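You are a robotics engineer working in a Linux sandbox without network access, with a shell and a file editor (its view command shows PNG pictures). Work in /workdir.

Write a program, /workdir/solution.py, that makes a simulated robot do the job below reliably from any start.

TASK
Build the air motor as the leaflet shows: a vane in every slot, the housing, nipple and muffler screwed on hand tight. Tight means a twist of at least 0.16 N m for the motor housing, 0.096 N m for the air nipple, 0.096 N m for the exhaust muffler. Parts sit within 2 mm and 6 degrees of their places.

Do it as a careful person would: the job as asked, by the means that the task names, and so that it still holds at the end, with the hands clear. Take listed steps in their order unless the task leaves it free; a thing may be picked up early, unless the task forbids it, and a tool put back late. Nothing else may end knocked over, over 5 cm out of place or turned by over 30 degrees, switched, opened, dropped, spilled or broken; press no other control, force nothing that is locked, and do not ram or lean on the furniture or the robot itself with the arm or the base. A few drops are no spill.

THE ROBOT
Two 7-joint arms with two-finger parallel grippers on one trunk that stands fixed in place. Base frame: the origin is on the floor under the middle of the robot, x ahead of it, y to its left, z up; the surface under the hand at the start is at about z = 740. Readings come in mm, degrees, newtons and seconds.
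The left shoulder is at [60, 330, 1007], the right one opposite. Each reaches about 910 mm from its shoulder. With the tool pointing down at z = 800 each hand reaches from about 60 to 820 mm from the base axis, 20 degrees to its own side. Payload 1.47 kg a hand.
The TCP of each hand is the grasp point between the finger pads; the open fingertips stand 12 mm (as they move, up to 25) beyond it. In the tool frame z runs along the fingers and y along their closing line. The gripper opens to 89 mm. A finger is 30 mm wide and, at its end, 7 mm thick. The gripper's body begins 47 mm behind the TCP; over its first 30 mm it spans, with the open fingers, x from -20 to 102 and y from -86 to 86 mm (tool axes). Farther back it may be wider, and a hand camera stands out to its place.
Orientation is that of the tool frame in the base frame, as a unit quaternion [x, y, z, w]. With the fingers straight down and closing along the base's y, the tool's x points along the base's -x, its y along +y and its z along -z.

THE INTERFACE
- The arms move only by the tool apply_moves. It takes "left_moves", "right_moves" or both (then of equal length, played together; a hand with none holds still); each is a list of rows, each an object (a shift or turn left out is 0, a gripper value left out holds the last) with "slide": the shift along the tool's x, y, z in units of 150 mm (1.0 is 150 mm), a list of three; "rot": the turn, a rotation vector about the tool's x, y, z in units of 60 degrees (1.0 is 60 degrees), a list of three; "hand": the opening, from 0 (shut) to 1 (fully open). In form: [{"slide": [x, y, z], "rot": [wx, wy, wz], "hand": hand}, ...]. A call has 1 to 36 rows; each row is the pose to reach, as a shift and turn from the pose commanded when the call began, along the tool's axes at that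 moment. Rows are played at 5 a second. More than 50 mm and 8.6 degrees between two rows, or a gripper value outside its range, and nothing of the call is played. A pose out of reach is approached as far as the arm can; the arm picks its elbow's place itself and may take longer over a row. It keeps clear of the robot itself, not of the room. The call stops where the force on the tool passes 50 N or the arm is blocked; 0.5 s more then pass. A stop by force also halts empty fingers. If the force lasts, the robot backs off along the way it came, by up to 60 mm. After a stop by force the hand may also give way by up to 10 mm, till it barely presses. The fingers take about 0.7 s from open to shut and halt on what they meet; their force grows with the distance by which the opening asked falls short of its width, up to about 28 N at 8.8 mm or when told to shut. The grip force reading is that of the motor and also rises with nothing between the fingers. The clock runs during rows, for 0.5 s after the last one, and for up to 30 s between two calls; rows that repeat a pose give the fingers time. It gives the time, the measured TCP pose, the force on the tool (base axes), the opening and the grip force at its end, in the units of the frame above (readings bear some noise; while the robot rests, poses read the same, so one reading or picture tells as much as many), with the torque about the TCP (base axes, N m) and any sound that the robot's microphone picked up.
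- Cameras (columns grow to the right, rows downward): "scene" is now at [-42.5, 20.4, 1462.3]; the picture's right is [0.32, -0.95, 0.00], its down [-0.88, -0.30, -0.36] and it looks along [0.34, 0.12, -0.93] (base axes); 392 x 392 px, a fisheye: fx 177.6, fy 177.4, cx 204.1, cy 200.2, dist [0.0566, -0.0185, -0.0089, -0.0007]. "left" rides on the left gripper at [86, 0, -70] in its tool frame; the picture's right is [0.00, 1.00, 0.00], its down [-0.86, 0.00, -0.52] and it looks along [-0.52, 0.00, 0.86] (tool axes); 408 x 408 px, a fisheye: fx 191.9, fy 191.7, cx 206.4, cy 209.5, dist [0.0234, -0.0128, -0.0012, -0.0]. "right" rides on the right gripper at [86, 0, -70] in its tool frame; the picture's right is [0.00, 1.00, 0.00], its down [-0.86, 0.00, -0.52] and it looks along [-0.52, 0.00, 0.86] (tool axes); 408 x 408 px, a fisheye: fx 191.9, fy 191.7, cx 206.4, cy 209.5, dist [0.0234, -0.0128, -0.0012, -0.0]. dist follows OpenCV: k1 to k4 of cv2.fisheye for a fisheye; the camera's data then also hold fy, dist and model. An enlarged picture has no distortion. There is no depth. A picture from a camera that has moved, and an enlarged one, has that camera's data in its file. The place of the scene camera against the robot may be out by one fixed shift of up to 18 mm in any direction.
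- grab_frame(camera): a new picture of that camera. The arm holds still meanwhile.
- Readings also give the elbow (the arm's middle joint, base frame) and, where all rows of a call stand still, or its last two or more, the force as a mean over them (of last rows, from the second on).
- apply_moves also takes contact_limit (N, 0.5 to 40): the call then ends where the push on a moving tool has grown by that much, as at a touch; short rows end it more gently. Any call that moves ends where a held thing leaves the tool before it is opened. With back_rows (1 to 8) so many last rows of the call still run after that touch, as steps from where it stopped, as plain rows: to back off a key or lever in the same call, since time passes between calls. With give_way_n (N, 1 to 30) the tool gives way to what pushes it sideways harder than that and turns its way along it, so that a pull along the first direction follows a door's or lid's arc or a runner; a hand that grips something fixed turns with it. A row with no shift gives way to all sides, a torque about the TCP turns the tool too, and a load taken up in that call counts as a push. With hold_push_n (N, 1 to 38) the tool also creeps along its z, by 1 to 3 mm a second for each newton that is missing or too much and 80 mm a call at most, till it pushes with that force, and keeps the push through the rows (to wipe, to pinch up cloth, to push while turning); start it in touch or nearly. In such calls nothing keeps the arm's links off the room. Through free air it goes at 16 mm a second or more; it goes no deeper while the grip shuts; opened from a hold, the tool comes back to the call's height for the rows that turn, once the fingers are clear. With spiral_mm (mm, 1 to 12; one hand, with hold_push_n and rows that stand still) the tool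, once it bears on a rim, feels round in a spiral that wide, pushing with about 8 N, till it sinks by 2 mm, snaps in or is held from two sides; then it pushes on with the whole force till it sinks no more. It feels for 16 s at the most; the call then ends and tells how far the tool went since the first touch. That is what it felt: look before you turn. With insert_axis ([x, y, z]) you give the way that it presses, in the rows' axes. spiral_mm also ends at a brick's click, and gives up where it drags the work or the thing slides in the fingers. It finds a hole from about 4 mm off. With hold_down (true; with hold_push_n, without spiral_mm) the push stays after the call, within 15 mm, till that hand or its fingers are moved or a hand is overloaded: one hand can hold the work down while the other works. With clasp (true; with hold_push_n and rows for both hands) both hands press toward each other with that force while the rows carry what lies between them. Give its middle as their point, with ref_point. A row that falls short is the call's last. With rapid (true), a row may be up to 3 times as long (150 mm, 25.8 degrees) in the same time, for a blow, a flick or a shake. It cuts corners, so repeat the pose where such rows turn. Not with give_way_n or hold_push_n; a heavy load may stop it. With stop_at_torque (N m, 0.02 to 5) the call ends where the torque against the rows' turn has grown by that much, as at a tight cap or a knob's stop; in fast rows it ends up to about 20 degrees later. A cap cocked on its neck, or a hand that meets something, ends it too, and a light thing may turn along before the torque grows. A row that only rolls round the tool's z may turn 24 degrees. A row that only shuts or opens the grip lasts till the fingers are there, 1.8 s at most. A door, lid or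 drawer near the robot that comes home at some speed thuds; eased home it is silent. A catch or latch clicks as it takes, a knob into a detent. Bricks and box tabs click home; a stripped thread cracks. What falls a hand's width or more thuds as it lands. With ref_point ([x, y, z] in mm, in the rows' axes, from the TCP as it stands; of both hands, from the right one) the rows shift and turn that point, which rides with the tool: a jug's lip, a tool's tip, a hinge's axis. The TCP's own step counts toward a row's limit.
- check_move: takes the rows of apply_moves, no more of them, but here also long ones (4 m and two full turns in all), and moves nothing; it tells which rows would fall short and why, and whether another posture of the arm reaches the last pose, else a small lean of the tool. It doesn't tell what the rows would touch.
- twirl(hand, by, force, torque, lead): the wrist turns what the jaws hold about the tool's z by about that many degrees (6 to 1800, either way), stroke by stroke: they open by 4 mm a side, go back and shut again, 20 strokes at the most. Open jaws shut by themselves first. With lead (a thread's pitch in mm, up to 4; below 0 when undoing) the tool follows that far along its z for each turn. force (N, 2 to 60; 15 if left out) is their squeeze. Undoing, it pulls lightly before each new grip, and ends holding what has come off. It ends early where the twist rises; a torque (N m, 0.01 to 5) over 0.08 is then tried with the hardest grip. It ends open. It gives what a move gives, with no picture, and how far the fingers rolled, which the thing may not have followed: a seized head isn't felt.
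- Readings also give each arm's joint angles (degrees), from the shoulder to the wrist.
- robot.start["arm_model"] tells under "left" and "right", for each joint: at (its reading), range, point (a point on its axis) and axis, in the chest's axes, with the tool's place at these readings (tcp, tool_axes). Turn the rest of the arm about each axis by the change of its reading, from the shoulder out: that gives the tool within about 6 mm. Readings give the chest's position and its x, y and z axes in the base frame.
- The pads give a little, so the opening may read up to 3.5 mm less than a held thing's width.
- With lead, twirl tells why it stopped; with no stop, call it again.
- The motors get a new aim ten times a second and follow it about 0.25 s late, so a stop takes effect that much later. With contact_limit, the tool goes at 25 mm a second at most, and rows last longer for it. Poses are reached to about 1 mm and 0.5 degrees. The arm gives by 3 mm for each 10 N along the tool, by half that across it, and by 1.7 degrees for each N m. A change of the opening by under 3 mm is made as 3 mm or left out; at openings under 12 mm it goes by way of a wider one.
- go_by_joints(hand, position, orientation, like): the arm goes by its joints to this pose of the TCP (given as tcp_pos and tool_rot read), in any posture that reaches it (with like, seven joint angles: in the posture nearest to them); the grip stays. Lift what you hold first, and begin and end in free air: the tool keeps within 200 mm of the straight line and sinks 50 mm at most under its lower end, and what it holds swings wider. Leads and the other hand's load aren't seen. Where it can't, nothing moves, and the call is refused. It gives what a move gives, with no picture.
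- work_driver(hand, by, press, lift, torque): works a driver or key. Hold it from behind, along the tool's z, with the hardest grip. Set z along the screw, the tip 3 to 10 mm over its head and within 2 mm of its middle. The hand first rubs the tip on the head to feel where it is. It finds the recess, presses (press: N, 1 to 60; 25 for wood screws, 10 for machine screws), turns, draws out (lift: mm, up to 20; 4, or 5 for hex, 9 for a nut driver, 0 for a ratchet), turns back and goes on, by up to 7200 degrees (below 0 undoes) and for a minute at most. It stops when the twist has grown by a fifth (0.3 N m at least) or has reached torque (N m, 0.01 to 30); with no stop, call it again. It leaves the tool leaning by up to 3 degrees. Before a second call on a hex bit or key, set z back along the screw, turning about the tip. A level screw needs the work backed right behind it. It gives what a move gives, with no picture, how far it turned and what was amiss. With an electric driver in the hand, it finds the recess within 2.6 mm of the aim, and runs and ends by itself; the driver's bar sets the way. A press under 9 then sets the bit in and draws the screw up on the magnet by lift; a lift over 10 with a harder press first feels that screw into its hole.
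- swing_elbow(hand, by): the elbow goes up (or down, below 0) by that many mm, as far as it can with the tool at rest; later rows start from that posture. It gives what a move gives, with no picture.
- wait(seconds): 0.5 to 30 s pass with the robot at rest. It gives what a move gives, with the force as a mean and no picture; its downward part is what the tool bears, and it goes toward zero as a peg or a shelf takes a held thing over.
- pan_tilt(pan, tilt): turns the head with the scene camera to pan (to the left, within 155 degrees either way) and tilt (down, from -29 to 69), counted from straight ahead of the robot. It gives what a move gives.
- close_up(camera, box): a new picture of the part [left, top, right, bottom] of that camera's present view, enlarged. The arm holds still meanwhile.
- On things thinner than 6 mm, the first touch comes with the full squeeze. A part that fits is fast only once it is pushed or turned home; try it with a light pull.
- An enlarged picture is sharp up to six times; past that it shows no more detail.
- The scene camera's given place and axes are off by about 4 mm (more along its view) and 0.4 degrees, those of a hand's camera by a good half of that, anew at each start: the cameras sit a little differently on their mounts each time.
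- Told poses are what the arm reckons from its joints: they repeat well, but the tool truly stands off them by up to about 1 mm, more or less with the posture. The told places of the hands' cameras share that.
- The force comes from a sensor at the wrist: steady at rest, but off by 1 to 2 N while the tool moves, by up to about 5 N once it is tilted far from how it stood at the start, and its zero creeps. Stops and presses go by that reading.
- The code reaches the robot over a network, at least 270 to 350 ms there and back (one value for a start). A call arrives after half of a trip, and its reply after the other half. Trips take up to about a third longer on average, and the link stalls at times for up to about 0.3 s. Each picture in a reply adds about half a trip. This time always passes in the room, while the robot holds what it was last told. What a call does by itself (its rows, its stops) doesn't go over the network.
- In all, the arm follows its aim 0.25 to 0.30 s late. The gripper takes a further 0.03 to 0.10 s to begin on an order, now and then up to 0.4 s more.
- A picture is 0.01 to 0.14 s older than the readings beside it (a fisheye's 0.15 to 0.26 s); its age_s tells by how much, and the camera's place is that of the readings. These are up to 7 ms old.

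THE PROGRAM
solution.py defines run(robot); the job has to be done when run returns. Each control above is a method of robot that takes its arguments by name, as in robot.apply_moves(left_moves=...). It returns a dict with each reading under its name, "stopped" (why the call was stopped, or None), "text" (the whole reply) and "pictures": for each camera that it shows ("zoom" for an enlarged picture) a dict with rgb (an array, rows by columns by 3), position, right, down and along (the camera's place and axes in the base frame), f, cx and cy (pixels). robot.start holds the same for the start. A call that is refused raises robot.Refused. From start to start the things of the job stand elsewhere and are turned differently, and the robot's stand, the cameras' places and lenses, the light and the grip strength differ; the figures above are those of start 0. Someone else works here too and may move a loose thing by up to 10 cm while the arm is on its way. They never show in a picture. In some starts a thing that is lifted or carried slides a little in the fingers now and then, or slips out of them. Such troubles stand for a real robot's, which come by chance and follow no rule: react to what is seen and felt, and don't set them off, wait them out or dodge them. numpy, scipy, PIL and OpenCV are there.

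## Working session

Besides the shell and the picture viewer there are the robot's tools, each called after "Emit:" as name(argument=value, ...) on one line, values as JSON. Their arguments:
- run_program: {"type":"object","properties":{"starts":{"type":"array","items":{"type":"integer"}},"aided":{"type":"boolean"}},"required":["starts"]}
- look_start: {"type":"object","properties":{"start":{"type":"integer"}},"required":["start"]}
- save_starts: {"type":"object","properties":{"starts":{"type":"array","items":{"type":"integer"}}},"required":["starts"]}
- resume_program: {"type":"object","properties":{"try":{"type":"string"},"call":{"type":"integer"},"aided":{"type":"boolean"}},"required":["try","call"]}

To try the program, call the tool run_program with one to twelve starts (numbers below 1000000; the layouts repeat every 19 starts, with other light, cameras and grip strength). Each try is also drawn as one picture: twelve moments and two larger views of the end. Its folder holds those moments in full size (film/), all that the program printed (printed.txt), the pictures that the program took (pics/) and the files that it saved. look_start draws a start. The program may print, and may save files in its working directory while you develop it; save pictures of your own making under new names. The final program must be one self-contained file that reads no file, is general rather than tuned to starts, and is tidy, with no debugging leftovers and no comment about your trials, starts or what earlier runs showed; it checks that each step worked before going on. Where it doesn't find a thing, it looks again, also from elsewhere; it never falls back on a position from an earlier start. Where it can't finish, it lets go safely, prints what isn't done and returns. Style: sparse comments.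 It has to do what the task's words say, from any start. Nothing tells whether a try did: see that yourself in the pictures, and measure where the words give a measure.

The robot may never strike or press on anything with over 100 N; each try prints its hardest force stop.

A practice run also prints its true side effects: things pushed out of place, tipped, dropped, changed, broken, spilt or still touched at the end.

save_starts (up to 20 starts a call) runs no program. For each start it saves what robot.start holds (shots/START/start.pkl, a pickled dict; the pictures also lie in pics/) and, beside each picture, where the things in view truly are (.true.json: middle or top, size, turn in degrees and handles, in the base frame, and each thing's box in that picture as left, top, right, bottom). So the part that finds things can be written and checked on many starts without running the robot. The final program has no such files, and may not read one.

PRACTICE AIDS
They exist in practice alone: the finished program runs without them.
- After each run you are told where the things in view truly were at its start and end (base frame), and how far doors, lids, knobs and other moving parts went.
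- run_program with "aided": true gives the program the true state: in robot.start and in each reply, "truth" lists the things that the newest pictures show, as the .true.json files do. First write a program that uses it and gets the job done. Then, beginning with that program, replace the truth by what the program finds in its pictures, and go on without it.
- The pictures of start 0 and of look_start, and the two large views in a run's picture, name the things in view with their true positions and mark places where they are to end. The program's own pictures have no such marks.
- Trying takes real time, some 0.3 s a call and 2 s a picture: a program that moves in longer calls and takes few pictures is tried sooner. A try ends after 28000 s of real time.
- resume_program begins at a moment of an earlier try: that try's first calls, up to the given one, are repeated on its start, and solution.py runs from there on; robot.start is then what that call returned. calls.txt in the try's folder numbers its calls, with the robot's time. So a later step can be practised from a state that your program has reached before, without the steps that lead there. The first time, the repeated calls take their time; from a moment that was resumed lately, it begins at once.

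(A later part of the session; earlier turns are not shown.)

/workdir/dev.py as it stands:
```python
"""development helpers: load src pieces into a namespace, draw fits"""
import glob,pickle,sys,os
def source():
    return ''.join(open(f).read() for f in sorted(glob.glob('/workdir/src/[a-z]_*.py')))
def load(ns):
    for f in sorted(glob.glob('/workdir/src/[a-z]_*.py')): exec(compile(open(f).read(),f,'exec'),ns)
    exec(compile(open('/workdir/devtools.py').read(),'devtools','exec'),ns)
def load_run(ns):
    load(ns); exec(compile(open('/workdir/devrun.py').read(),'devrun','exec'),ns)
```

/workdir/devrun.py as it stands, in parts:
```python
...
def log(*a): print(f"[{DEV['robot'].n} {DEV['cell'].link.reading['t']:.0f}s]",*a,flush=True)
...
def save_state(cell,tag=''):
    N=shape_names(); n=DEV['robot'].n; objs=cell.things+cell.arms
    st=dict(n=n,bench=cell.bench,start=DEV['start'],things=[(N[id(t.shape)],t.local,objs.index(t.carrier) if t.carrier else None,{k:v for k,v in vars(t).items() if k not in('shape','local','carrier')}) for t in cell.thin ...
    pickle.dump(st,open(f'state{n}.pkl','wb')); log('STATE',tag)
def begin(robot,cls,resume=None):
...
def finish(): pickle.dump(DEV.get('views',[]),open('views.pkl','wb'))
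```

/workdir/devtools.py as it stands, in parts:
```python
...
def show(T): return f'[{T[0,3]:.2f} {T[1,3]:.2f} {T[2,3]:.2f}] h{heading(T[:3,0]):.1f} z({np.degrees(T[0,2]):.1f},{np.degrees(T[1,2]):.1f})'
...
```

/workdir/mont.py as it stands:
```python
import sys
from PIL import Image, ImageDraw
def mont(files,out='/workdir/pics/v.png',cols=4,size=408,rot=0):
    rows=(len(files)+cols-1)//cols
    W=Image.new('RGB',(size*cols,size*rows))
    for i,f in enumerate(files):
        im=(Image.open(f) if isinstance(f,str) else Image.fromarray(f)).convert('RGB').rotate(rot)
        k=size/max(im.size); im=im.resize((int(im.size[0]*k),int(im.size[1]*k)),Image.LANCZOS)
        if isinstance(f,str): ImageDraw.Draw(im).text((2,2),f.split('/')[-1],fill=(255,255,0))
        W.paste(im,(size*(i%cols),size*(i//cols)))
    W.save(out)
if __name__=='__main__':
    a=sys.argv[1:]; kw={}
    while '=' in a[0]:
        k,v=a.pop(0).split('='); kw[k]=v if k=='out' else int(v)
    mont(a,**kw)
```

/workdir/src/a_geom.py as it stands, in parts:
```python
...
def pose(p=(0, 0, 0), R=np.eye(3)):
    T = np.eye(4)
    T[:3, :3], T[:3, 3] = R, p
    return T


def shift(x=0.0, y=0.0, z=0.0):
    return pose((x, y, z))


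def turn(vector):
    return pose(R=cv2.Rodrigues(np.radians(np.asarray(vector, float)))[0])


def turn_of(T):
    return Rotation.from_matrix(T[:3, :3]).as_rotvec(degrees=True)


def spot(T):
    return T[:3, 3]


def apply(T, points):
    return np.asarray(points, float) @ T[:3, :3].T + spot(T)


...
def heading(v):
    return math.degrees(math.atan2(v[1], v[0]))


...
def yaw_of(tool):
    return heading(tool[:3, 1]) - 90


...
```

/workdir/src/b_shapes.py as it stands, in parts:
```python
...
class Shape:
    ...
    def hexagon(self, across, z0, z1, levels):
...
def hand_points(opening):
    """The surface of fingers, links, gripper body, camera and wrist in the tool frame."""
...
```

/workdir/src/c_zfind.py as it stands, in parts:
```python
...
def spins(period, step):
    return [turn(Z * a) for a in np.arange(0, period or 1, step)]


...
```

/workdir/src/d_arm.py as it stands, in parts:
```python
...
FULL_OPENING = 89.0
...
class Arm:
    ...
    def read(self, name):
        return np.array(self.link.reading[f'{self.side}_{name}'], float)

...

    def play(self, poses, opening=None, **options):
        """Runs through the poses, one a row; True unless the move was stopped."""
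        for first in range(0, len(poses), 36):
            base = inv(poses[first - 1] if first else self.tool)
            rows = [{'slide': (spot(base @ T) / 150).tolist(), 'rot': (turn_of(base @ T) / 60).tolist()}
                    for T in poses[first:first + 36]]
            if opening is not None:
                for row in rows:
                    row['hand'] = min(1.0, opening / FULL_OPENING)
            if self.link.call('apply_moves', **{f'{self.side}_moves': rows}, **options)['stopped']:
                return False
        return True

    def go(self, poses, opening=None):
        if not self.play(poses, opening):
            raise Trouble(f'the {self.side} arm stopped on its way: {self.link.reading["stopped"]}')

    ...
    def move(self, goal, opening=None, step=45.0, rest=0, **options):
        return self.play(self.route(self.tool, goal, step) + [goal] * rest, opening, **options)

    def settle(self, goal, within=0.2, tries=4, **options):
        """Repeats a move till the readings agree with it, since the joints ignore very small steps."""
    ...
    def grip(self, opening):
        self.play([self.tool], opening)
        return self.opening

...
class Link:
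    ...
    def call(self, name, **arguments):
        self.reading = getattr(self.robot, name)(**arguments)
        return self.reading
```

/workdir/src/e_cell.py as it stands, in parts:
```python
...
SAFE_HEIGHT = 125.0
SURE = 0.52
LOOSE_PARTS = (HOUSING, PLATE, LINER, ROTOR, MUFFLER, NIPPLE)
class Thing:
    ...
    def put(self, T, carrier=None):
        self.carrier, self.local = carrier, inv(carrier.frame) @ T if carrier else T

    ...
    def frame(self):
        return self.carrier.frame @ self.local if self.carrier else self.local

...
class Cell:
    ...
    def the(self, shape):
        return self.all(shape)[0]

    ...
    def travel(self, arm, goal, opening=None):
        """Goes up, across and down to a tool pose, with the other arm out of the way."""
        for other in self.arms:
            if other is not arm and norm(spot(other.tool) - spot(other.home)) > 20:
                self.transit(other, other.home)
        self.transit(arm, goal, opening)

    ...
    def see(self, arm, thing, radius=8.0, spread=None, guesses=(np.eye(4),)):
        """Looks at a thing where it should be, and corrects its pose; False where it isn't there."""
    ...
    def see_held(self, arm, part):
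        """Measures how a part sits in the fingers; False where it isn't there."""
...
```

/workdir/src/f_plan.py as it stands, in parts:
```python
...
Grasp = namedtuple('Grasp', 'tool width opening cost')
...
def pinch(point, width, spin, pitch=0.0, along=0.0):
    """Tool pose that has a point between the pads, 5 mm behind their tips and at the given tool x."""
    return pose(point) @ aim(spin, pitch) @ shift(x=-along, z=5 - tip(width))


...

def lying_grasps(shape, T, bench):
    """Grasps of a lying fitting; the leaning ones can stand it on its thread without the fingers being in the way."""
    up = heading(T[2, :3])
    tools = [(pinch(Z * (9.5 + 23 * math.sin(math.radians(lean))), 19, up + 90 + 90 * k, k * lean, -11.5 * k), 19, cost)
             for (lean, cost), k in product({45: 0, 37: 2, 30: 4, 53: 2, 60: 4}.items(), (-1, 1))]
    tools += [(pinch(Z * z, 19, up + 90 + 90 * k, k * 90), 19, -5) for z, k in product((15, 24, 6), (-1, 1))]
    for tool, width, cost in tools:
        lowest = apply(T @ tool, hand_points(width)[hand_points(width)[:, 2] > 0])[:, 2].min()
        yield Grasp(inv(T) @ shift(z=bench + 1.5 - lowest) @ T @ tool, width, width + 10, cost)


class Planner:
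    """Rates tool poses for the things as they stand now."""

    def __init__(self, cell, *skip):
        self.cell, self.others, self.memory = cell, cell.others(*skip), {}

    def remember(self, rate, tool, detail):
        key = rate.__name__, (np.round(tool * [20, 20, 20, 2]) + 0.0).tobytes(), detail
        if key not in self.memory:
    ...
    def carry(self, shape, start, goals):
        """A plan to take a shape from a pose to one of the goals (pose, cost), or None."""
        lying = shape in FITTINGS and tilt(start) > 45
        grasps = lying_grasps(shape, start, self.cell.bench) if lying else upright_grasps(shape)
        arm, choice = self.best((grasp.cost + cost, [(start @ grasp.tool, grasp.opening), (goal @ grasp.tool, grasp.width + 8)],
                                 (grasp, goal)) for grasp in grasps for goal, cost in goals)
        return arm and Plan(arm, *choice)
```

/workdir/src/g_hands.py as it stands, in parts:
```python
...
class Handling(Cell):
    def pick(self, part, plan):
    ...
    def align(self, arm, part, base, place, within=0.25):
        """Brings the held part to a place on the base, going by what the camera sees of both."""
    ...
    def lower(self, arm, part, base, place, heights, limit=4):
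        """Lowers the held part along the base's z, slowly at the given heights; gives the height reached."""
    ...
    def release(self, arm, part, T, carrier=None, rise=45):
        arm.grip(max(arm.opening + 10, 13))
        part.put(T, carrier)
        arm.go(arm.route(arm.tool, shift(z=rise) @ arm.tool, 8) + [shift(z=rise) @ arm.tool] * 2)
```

```bash
cd /workdir && python3 - <<'EOF'
p='/workdir/src/d_arm.py'; s=open(p).read()
a=s.index("    def play("); b=s.index("    def go(")
s=s[:a]+'''    def nudge(self, steps, opening=None, **options):
        """Runs through poses given from the last commanded one, one a row; True unless the move was stopped."""
        for first in range(0, len(steps), 36):
            base = inv(steps[first - 1]) if first else np.eye(4)
            rows = [{'slide': (spot(base @ T) / 150).tolist(), 'rot': (turn_of(base @ T) / 60).tolist()}
                    for T in steps[first:first + 36]]
            if opening is not None:
                for row in rows:
                    row['hand'] = min(1.0, opening / FULL_OPENING)
            if self.link.call('apply_moves', **{f'{self.side}_moves': rows}, **options)['stopped']:
                return False
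        return True

    def play(self, poses, opening=None, **options):
        return self.nudge([inv(self.tool) @ T for T in poses], opening, **options)

'''+s[b:]
s=s.replace("self.play([self.tool], opening)","self.nudge([np.eye(4)], opening)")
open(p,'w').write(s)
EOF
cat > solution.py <<'EOF'
import sys; sys.path.insert(0,'/workdir')
import dev; dev.load_run(globals())
def run(robot):
    c=begin(robot,Handling,'012_start8/state365.pkl')
    try:
        H=c.the(HOUSING); arm=H.carrier; M=c.the(MANIFOLD)
        H.put(H.frame,M)
        def rd(*a): log(*a,'F',arm.read('ft_force'),'T',arm.read('ft_torque'),'o',arm.opening,arm.read('grasp_force'),f'yaw {yaw_of(arm.tool):.1f}',spot(arm.tool),(c.link.reading['stopped'] or '')[:60],c.link.reading['text'].split('\n')[-1][:100] if 'head pan' not in c.link.reading['text'].split('\n')[-1] else '')
        T0=pose(spot(arm.tool))@aim(yaw_of(arm.tool))@turn(Z*-20)
        arm.grip(74); arm.move(T0,rest=1); arm.settle(T0)
        for k in range(14):
            arm.grip(60)
            ok=arm.nudge([turn(Z*a) for a in (8,28,50,72,92,92)],stop_at_torque=.08); rd('stroke',k)
            arm.grip(74); arm.move(T0,rest=1)
            if not ok: break
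        c.see(arm,M,12,guesses=spins(360,5)); c.see(arm,H,3,(2,2,4,1,1,30),spins(60,10)); save_state(c)
        arm.grip(0); rd('shut')
        for a in range(2,30,2):
            arm.nudge([turn(Z*2)]*3); rd(a)
        arm.grip(74); rd('open'); c.see(arm,M,20,guesses=spins(360,5)); c.see(arm,H,3,(2,2,4,1,1,30),spins(60,10)); save_state(c)
    except Exception: traceback.print_exc(file=sys.stdout)
    finish()
EOF
```

```text
(no output)
```

Emit:
resume_program(try="012_start8", call=365)

```text
start 8: the program ran to its end; ended at 716 s after 74 calls; force stops 0; side effects: none; picture: runs/015_start8/film.png
truly, at the start (base frame, mm): motor bearing middle [530.0, -183.0, 768.0], turned -90.0 degrees; motor bearing middle [530.0, -239.0, 768.0], turned -90.0 degrees; cylinder liner middle [400.0, 82.0, 758.0], turned 161.0 degrees; slotted rotor middle [463.0, -401.0, 780.0], turned -23.0 degrees; rotor vane middle [410.0, 365.0, 762.0], turned 0.0 degrees; rotor vane middle [410.0, 329.0, 762.0], turned 0.0 degrees; rotor vane middle [410.0, 293.0, 762.0], turned 0.0 degrees; rotor vane middle [410.0, 257.0, 762.0], turned 0.0 degrees; rotor vane middle [410.0, 221.0, 762.0], turned 0.0 degrees; rotor vane middle [410.0, 185.0, 762.0], turned 0.0 degrees; end plate middle [524.0, 392.0, 747.0], turned -101.0 degrees; motor housing middle [357.0, -31.0, 774.0], turned -127.0 degrees; air nipple middle [358.0, -123.0, 748.0], turned -52.0 degrees; exhaust muffler middle [414.0, -228.0, 748.0], turned -55.0 degrees; motor manifold middle [520.0, 30.0, 777.0], turned -90.0 degrees; fuse leaflet middle [726.0, -190.0, 873.0], turned 90.0 degrees
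truly, at the end (base frame, mm): motor bearing middle [519.0, 31.0, 820.0], turned -101.0 degrees; slotted rotor middle [519.0, 30.0, 806.0], turned -42.0 degrees; motor housing middle [519.0, 30.0, 797.0], turned -149.0 degrees; air nipple middle [358.0, -123.0, 748.0], turned -52.0 degrees; exhaust muffler middle [414.0, -228.0, 748.0], turned -55.0 degrees; motor manifold middle [519.0, 30.0, 777.0], turned -103.0 degrees; fuse leaflet middle [726.0, -190.0, 873.0], turned 90.0 degrees; motor leaflet middle [722.0, 291.0, 873.0], turned -85.0 degrees; filter lid middle [395.0, 700.0, 754.0], turned -90.0 degrees; oil dipstick middle [535.0, 682.0, 785.0], turned -90.0 degrees; acorn nut middle [465.0, 735.0, 750.0], turned -90.0 degrees; filter element middle [395.0, 780.0, 751.0], turned -90.0 degrees
oke 9 F [ 0.4  0.4 -0.4] T [ 0.03  0.05 -0.04] o 64.8 13.3 yaw -266.9 [519.6  30.9 827.3]  
[413 677s] stroke 10 F [ 0.2  3.4 -0.5] T [0.09 0.04 0.01] o 64.8 12.6 yaw -267.1 [519.9  31.1 828.1]  
[417 684s] stroke 11 F [-0.9 -1.3  0.8] T [-0.11  0.05 -0.12] o 64.8 12.4 yaw -230.4 [519.4  29.8 827.2] stopped in row 5 (right hand): the torque grew by the amount stopped in row 5 (right hand): the torque grew by the amount asked; the commanded pose is now the me
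[420 688s] see manifold 0.95 [519.72 28.93 740.30] h-95.4 z(-0.0,-0.1) d [-0.55 -1.4   0.01] r [ -0.1  -0.2 174.6]
[421 688s] see housing 0.37 [520.98 29.15 766.04] h-128.5 z(-1.4,-0.4) d [-0.36  1.24 25.74] r [ 0.4 -1.4 12.3]
[421 688s] STATE 
[422 693s] shut F [-0.5 -2.7  1.8] T [0.02 0.07 0.02] o 64.8 25.6 yaw -175.1 [520.   29.2 828.2]  
[423 694s] 2 F [-0.5 -3.   1.8] T [0.02 0.05 0.18] o 64.8 26.3 yaw -176.6 [520.   29.2 828.1]  
[424 695s] 4 F [-0.3 -3.3  1.8] T [0.07 0.06 0.2 ] o 64.8 25.8 yaw -178.6 [520.   29.3 828.1]  
[425 697s] 6 F [-0.4 -3.1  1.8] T [0.05 0.06 0.21] o 64.8 25.5 yaw -180.3 [520.   29.3 828.1]  
[426 698s] 8 F [-0.3 -3.1  1.8] T [0.05 0.05 0.25] o 64.8 26.0 yaw -182.5 [520.   29.3 828.1]  
[427 700s] 10 F [-0.2 -2.8  1.6] T [0.03 0.07 0.25] o 64.8 25.2 yaw -184.2 [520.   29.4 828.1]  
[428 701s] 12 F [-0.3 -2.9  1.9] T [0.03 0.07 0.29] o 64.8 26.0 yaw -186.3 [520.   29.4 828.1]  
[429 703s] 14 F [-0.3 -2.8  1.9] T [0.04 0.07 0.29] o 64.8 25.8 yaw -188.4 [520.   29.4 828.1]  
[430 704s] 16 F [-0.2 -3.   1.9] T [0.03 0.05 0.3 ] o 64.8 26.0 yaw -190.1 [520.   29.5 828.1]  
[431 706s] 18 F [ 0.  -3.2  2. ] T [0.03 0.04 0.39] o 64.8 26.1 yaw -192.2 [520.   29.5 828. ]  
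[432 707s] 20 F [-1.5 -1.6  0.5] T [0.06 0.03 0.36] o 64.8 26.0 yaw -194.1 [519.2  30.5 828. ]  
[433 708s] 22 F [ 0.2 -1.3  2.1] T [-0.05  0.08  0.46] o 64.8 25.1 yaw -195.9 [519.9  30.7 827.9]  
[434 710s] 24 F [0.7 0.1 0. ] T [0.03 0.02 0.49] o 64.8 25.7 yaw -197.8 [519.7  31.  827.7]  
[435 711s] 26 F [-0.9 -0.5  0.1] T [ 0.04 -0.01  0.44] o 64.8 26.1 yaw -200.3 [519.5  30.8 827.8]  
[436 713s] 28 F [ 0.4 -0.9 -0.1] T [0.09 0.04 0.36] o 64.8 25.3 yaw -202.1 [519.6  30.6 827.8]  
[437 714s] open F [ 0.2 -0.3 -0.3] T [0.06 0.02 0.01] o 74.4 0.1 yaw -203.0 [519.6  30.8 827.8]  
[438 714s] see manifold 0.66 [521.88 30.49 740.30] h74.6 z(-0.0,-0.1) d [ 2.16  1.56 -0.01] r [ -0.1  -0.2 170. ]
[439 714s] see housing 0.60 [519.77 30.74 764.42] h31.3 z(0.2,-0.5) d [-0.3   2.1  24.12] r [0.3 0.2 2.1]
[439 714s] STATE
```

```bash
cd /workdir && cat runs/015_start8/printed.txt | head -18
```

```text
[373 594s] stroke 0 F [ 1.  -0.2 -0.4] T [0.02 0.03 0.03] o 64.8 12.9 yaw -267.0 [520.2  30.3 827.5]  
[377 602s] stroke 1 F [ 3.8  1.6 -0.3] T [0.05 0.07 0.02] o 64.8 13.2 yaw -267.2 [520.3  31.2 828.2]  
[381 610s] stroke 2 F [ 0.8  2.2 -0.3] T [ 0.11 -0.01 -0.04] o 64.8 13.0 yaw -267.6 [519.5  30.1 826.4]  
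[385 619s] stroke 3 F [ 0.4 -2.7 -0.3] T [-0.02  0.03  0.02] o 64.8 12.7 yaw -267.1 [519.8  29.4 826.8]  
[389 628s] stroke 4 F [ 0.5 -3.9  0.9] T [0.01 0.   0.03] o 64.8 13.0 yaw -267.1 [520.   28.5 827.7]  
[393 636s] stroke 5 F [ 1.8  0.  -0.5] T [-0.02  0.29  0.01] o 64.8 12.7 yaw -267.5 [519.6  30.  827.2]  
[397 644s] stroke 6 F [ 1.4 -3.  -0.1] T [0.01 0.   0.03] o 64.8 13.2 yaw -266.5 [520.   29.4 827.3]  
[401 652s] stroke 7 F [ 0.4 -1.  -0.5] T [ 0.02  0.02 -0.05] o 64.8 12.9 yaw -267.5 [520.   29.7 827.4]  
[405 660s] stroke 8 F [ 0.6  0.1 -0.4] T [0.02 0.03 0.03] o 64.8 12.7 yaw -267.0 [519.6  30.7 826.8]  
[409 669s] stroke 9 F [ 0.4  0.4 -0.4] T [ 0.03  0.05 -0.04] o 64.8 13.3 yaw -266.9 [519.6  30.9 827.3]  
[413 677s] stroke 10 F [ 0.2  3.4 -0.5] T [0.09 0.04 0.01] o 64.8 12.6 yaw -267.1 [519.9  31.1 828.1]  
[417 684s] stroke 11 F [-0.9 -1.3  0.8] T [-0.11  0.05 -0.12] o 64.8 12.4 yaw -230.4 [519.4  29.8 827.2] stopped in row 5 (right hand): the torque grew by the amount stopped in row 5 (right hand): the torque grew by the amount asked; the commanded pose is now the me
[420 688s] see manifold 0.95 [519.72 28.93 740.30] h-95.4 z(-0.0,-0.1) d [-0.55 -1.4   0.01] r [ -0.1  -0.2 174.6]
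[421 688s] see housing 0.37 [520.98 29.15 766.04] h-128.5 z(-1.4,-0.4) d [-0.36  1.24 25.74] r [ 0.4 -1.4 12.3]
[421 688s] STATE 
[422 693s] shut F [-0.5 -2.7  1.8] T [0.02 0.07 0.02] o 64.8 25.6 yaw -175.1 [520.   29.2 828.2]  
[423 694s] 2 F [-0.5 -3.   1.8] T [0.02 0.05 0.18] o 64.8 26.3 yaw -176.6 [520.   29.2 828.1]  
[424 695s] 4 F [-0.3 -3.3  1.8] T [0.07 0.06 0.2 ] o 64.8 25.8 yaw -178.6 [520.   29.3 828.1]  
```

```bash
cd /workdir && cat > solution.py <<'EOF'
import sys; sys.path.insert(0,'/workdir')
import dev; dev.load_run(globals())
def run(robot):
    c=begin(robot,Handling,'015_start8/state439.pkl')
    try:
        H=c.the(HOUSING); M=c.the(MANIFOLD); M.put(shift(519.5,30.5,740.2)@turn(Z*77)); H.local=shift(z=22.6)@turn(Z*heading(H.local[:3,0]))
        def rd(*a): log(*a,'F',arm.read('ft_force'),'T',arm.read('ft_torque'),'o',arm.opening,arm.read('grasp_force'),f'yaw {yaw_of(arm.tool):.1f}',spot(arm.tool),(c.link.reading['stopped'] or '')[:60],c.link.reading['text'].split('\n')[-1][:100] if 'head pan' not in c.link.reading['text'].split('\n')[-1] else '')
        c.the(NIPPLE).put(shift(358.3,-123.5,748.5)@turn(Z*-52)@turn(X*90)@shift(z=-22))
        for sh,k in((NIPPLE,1),(MUFFLER,-1)):
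            part=c.the(sh)
            plan=Planner(c,part).carry(sh,part.frame,[(M.frame@shift(k*PORT_X,0,19)@S,0) for S in spins(360,15)]); arm=plan.arm
            log('plan',sh.name,arm.side,show(part.frame@plan.grasp.tool),show(plan.goal@plan.grasp.tool))
            place=inv(M.frame)@plan.goal; place[2,3]=0
            c.pick(part,plan)
            c.travel(arm,M.frame@shift(z=50)@place@inv(part.local))
            c.see_held(arm,part)
            c.align(arm,part,M,shift(z=50)@place,1)
            arm.move(M.frame@shift(z=27)@place@inv(part.local),step=10,rest=2)
            c.align(arm,part,M,shift(z=27)@place)
            z=c.lower(arm,part,M,place,[22,19,16],3); save_state(c,'lowered')
            c.see_held(arm,part)
            c.release(arm,part,M.frame@shift(z=z)@place,M)
            c.see(arm,M); c.see(arm,part,2,(2,2,2,5,5,8)); save_state(c,sh.name)
    except Exception: traceback.print_exc(file=sys.stdout)
    finish()
EOF
sed -i 's/^SURE = 0.52/SURE = 0.45/' src/e_cell.py
```

```text
(no output)
```

Emit:
resume_program(try="015_start8", call=439)

```text
start 8: the program ran to its end; ended at 737 s after 7 calls; force stops 0; side effects: motor nipple is still touched; picture: runs/016_start8/film.png
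truly, at the start (base frame, mm): motor bearing middle [530.0, -183.0, 768.0], turned -90.0 degrees; motor bearing middle [530.0, -239.0, 768.0], turned -90.0 degrees; cylinder liner middle [400.0, 82.0, 758.0], turned 161.0 degrees; slotted rotor middle [463.0, -401.0, 780.0], turned -23.0 degrees; rotor vane middle [410.0, 365.0, 762.0], turned 0.0 degrees; rotor vane middle [410.0, 329.0, 762.0], turned 0.0 degrees; rotor vane middle [410.0, 293.0, 762.0], turned 0.0 degrees; rotor vane middle [410.0, 257.0, 762.0], turned 0.0 degrees; rotor vane middle [410.0, 221.0, 762.0], turned 0.0 degrees; rotor vane middle [410.0, 185.0, 762.0], turned 0.0 degrees; end plate middle [524.0, 392.0, 747.0], turned -101.0 degrees; motor housing middle [357.0, -31.0, 774.0], turned -127.0 degrees; air nipple middle [358.0, -123.0, 748.0], turned -52.0 degrees; exhaust muffler middle [414.0, -228.0, 748.0], turned -55.0 degrees; motor manifold middle [520.0, 30.0, 777.0], turned -90.0 degrees; fuse leaflet middle [726.0, -190.0, 873.0], turned 90.0 degrees
truly, at the end (base frame, mm): air nipple middle [362.0, -120.0, 749.0], turned -52.0 degrees; exhaust muffler middle [414.0, -228.0, 748.0], turned -55.0 degrees; fuse leaflet middle [726.0, -190.0, 873.0], turned 90.0 degrees
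[439 716s] plan nipple left [350.51 -129.59 768.89] h38.0 z(31.9,24.9) [523.58 112.24 791.09] h122.0 z(21.5,-34.4)
[443 732s] see nipple 0.46 [375.42 -109.17 748.84] h-52.3 z(-45.3,-35.0) d [-0.22  0.79  0.34] r [ 0.4 -0.7 -0.3]
[445 736s] down off [-0.18  0.05  0.  ] [-0.1  0.1  0.1] F [0.5 0.1 0.3] 
[446 737s] grip off [ 0.02 -0.85  1.9 ] [-0.2 -0.1  0. ] F [ 0.2 -0.7  3.5] 12.0 
Traceback (most recent call last):
  File "solution.py", line 14, in run
    c.pick(part,plan)
    ~~~~~~^^^^^^^^^^^
  File "/workdir/src/g_hands.py", line 29, in pick
    raise Trouble(f'the fingers missed the {part.shape.name}')
<run_path>.Trouble: the fingers missed the nipple
```

```bash
cd /workdir && cat runs/016_start8/printed.txt | head -22 | cut -c1-170;  python3 mont.py cols=5 size=384 $(ls runs/016_start8/o*.jpg | head -20)
```

```text
[439 716s] plan nipple left [350.51 -129.59 768.89] h38.0 z(31.9,24.9) [523.58 112.24 791.09] h122.0 z(21.5,-34.4)
[443 732s] see nipple 0.46 [375.42 -109.17 748.84] h-52.3 z(-45.3,-35.0) d [-0.22  0.79  0.34] r [ 0.4 -0.7 -0.3]
[445 736s] down off [-0.18  0.05  0.  ] [-0.1  0.1  0.1] F [0.5 0.1 0.3] 
[446 737s] grip off [ 0.02 -0.85  1.9 ] [-0.2 -0.1  0. ] F [ 0.2 -0.7  3.5] 12.0 
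Traceback (most recent call last):
  File "solution.py", line 14, in run
    c.pick(part,plan)
    ~~~~~~^^^^^^^^^^^
  File "/workdir/src/g_hands.py", line 29, in pick
    raise Trouble(f'the fingers missed the {part.shape.name}')
<run_path>.Trouble: the fingers missed the nipple
```

View /workdir/pics/v.png

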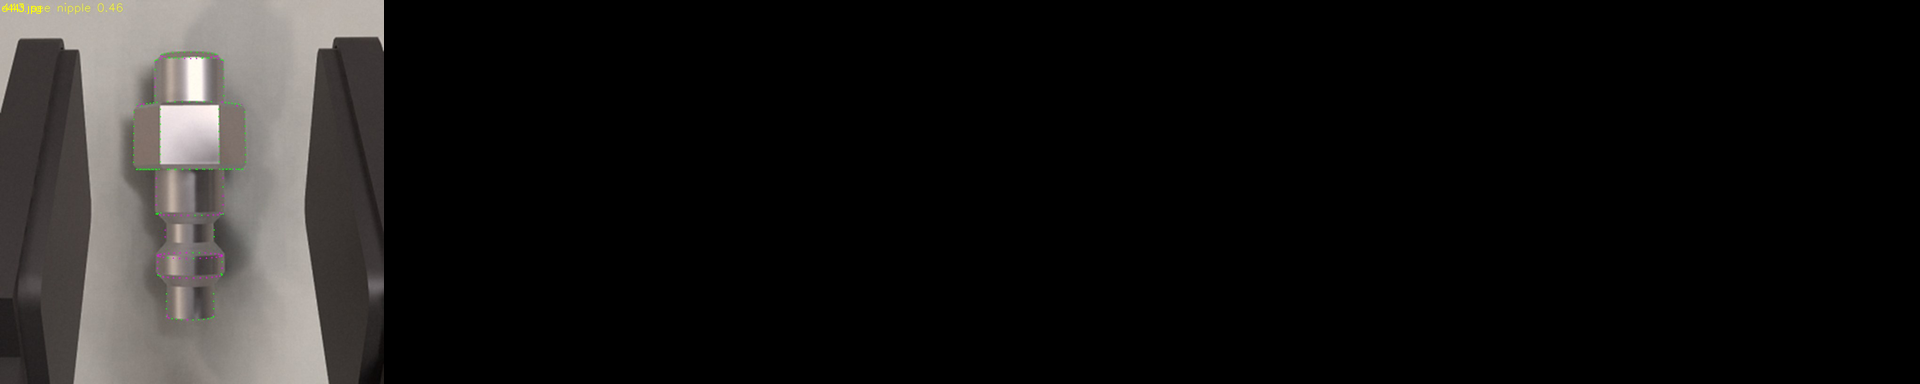

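```bash
cd /workdir && python3 - <<'EOF'
p='/workdir/src/f_plan.py'; s=open(p).read()
a=s.index("def lying_grasps("); b=s.index("class Planner")
s=s[:a]+'''def lying_grasps(shape, T, bench):
    """Grasps of a lying fitting by its round top, leaning so that it can be stood up, and by its hexagon."""
    up, top = heading(T[2, :3]), 11.3 if shape is NIPPLE else 14.5
    tools = []
    for (lean, cost), k in product({30: 0, 37: 0, 45: 2, 53: 5, 60: 8}.items(), (-1, 1)):
        level = 18.5 + 3.5 / math.cos(math.radians(lean)) + (21 - top) * math.tan(math.radians(lean))
        tools.append((pinch(Z * level, top, up + 90 + 90 * k, k * lean, -11.5 * k), top, cost))
    tools += [(pinch(Z * z, 19, up + 90 + 90 * k, k * 90), 19, -5) for z, k in product((15, 24, 6), (-1, 1))]
    for tool, width, cost in tools:
        hand = hand_points(round(width))
        lowest = apply(T @ tool, hand[hand[:, 2] > 0])[:, 2].min()
        yield Grasp(inv(T) @ shift(z=bench + 1.5 - lowest) @ T @ tool, width, 28, cost)


'''+s[b:]
open(p,'w').write(s)
p='/workdir/solution.py'; s=open(p).read()
s=s.replace("shift(k*PORT_X,0,19)","shift(k*PORT_X,0,17)")
open(p,'w').write(s)
EOF
```

```text
(no output)
```

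Emit:
resume_program(try="015_start8", call=439)

```text
start 8: the program ran to its end; ended at 732 s after 4 calls; force stops 0; side effects: none; picture: runs/017_start8/film.png
truly, at the start (base frame, mm): motor bearing middle [530.0, -183.0, 768.0], turned -90.0 degrees; motor bearing middle [530.0, -239.0, 768.0], turned -90.0 degrees; cylinder liner middle [400.0, 82.0, 758.0], turned 161.0 degrees; slotted rotor middle [463.0, -401.0, 780.0], turned -23.0 degrees; rotor vane middle [410.0, 365.0, 762.0], turned 0.0 degrees; rotor vane middle [410.0, 329.0, 762.0], turned 0.0 degrees; rotor vane middle [410.0, 293.0, 762.0], turned 0.0 degrees; rotor vane middle [410.0, 257.0, 762.0], turned 0.0 degrees; rotor vane middle [410.0, 221.0, 762.0], turned 0.0 degrees; rotor vane middle [410.0, 185.0, 762.0], turned 0.0 degrees; end plate middle [524.0, 392.0, 747.0], turned -101.0 degrees; motor housing middle [357.0, -31.0, 774.0], turned -127.0 degrees; air nipple middle [358.0, -123.0, 748.0], turned -52.0 degrees; exhaust muffler middle [414.0, -228.0, 748.0], turned -55.0 degrees; motor manifold middle [520.0, 30.0, 777.0], turned -90.0 degrees; fuse leaflet middle [726.0, -190.0, 873.0], turned 90.0 degrees
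truly, at the end (base frame, mm): air nipple middle [358.0, -123.0, 748.0], turned -52.0 degrees; exhaust muffler middle [414.0, -228.0, 748.0], turned -55.0 degrees; fuse leaflet middle [726.0, -190.0, 873.0], turned 90.0 degrees
[439 716s] plan nipple left [344.68 -134.14 767.70] h38.0 z(36.1,28.2) [520.34 108.05 796.49] h137.0 z(25.2,-23.5)
[443 732s] see nipple 0.38 [375.60 -109.47 747.83] h-52.2 z(-45.2,-35.1) d [-0.04  0.48 -0.67] r [-1.6  1.5 -0.2]
Traceback (most recent call last):
  File "solution.py", line 14, in run
    c.pick(part,plan)
    ~~~~~~^^^^^^^^^^^
  File "/workdir/src/g_hands.py", line 13, in pick
    raise Trouble(f'the {part.shape.name} is not where it was')
<run_path>.Trouble: the nipple is not where it was
```

```bash
cd /workdir && cat runs/017_start8/printed.txt | head -22 | cut -c1-170;  python3 mont.py cols=6 size=320 $(ls runs/017_start8/o*.jpg | head -18)
```

```text
[439 716s] plan nipple left [344.68 -134.14 767.70] h38.0 z(36.1,28.2) [520.34 108.05 796.49] h137.0 z(25.2,-23.5)
[443 732s] see nipple 0.38 [375.60 -109.47 747.83] h-52.2 z(-45.2,-35.1) d [-0.04  0.48 -0.67] r [-1.6  1.5 -0.2]
Traceback (most recent call last):
  File "solution.py", line 14, in run
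    c.pick(part,plan)
    ~~~~~~^^^^^^^^^^^
  File "/workdir/src/g_hands.py", line 13, in pick
    raise Trouble(f'the {part.shape.name} is not where it was')
<run_path>.Trouble: the nipple is not where it was
```

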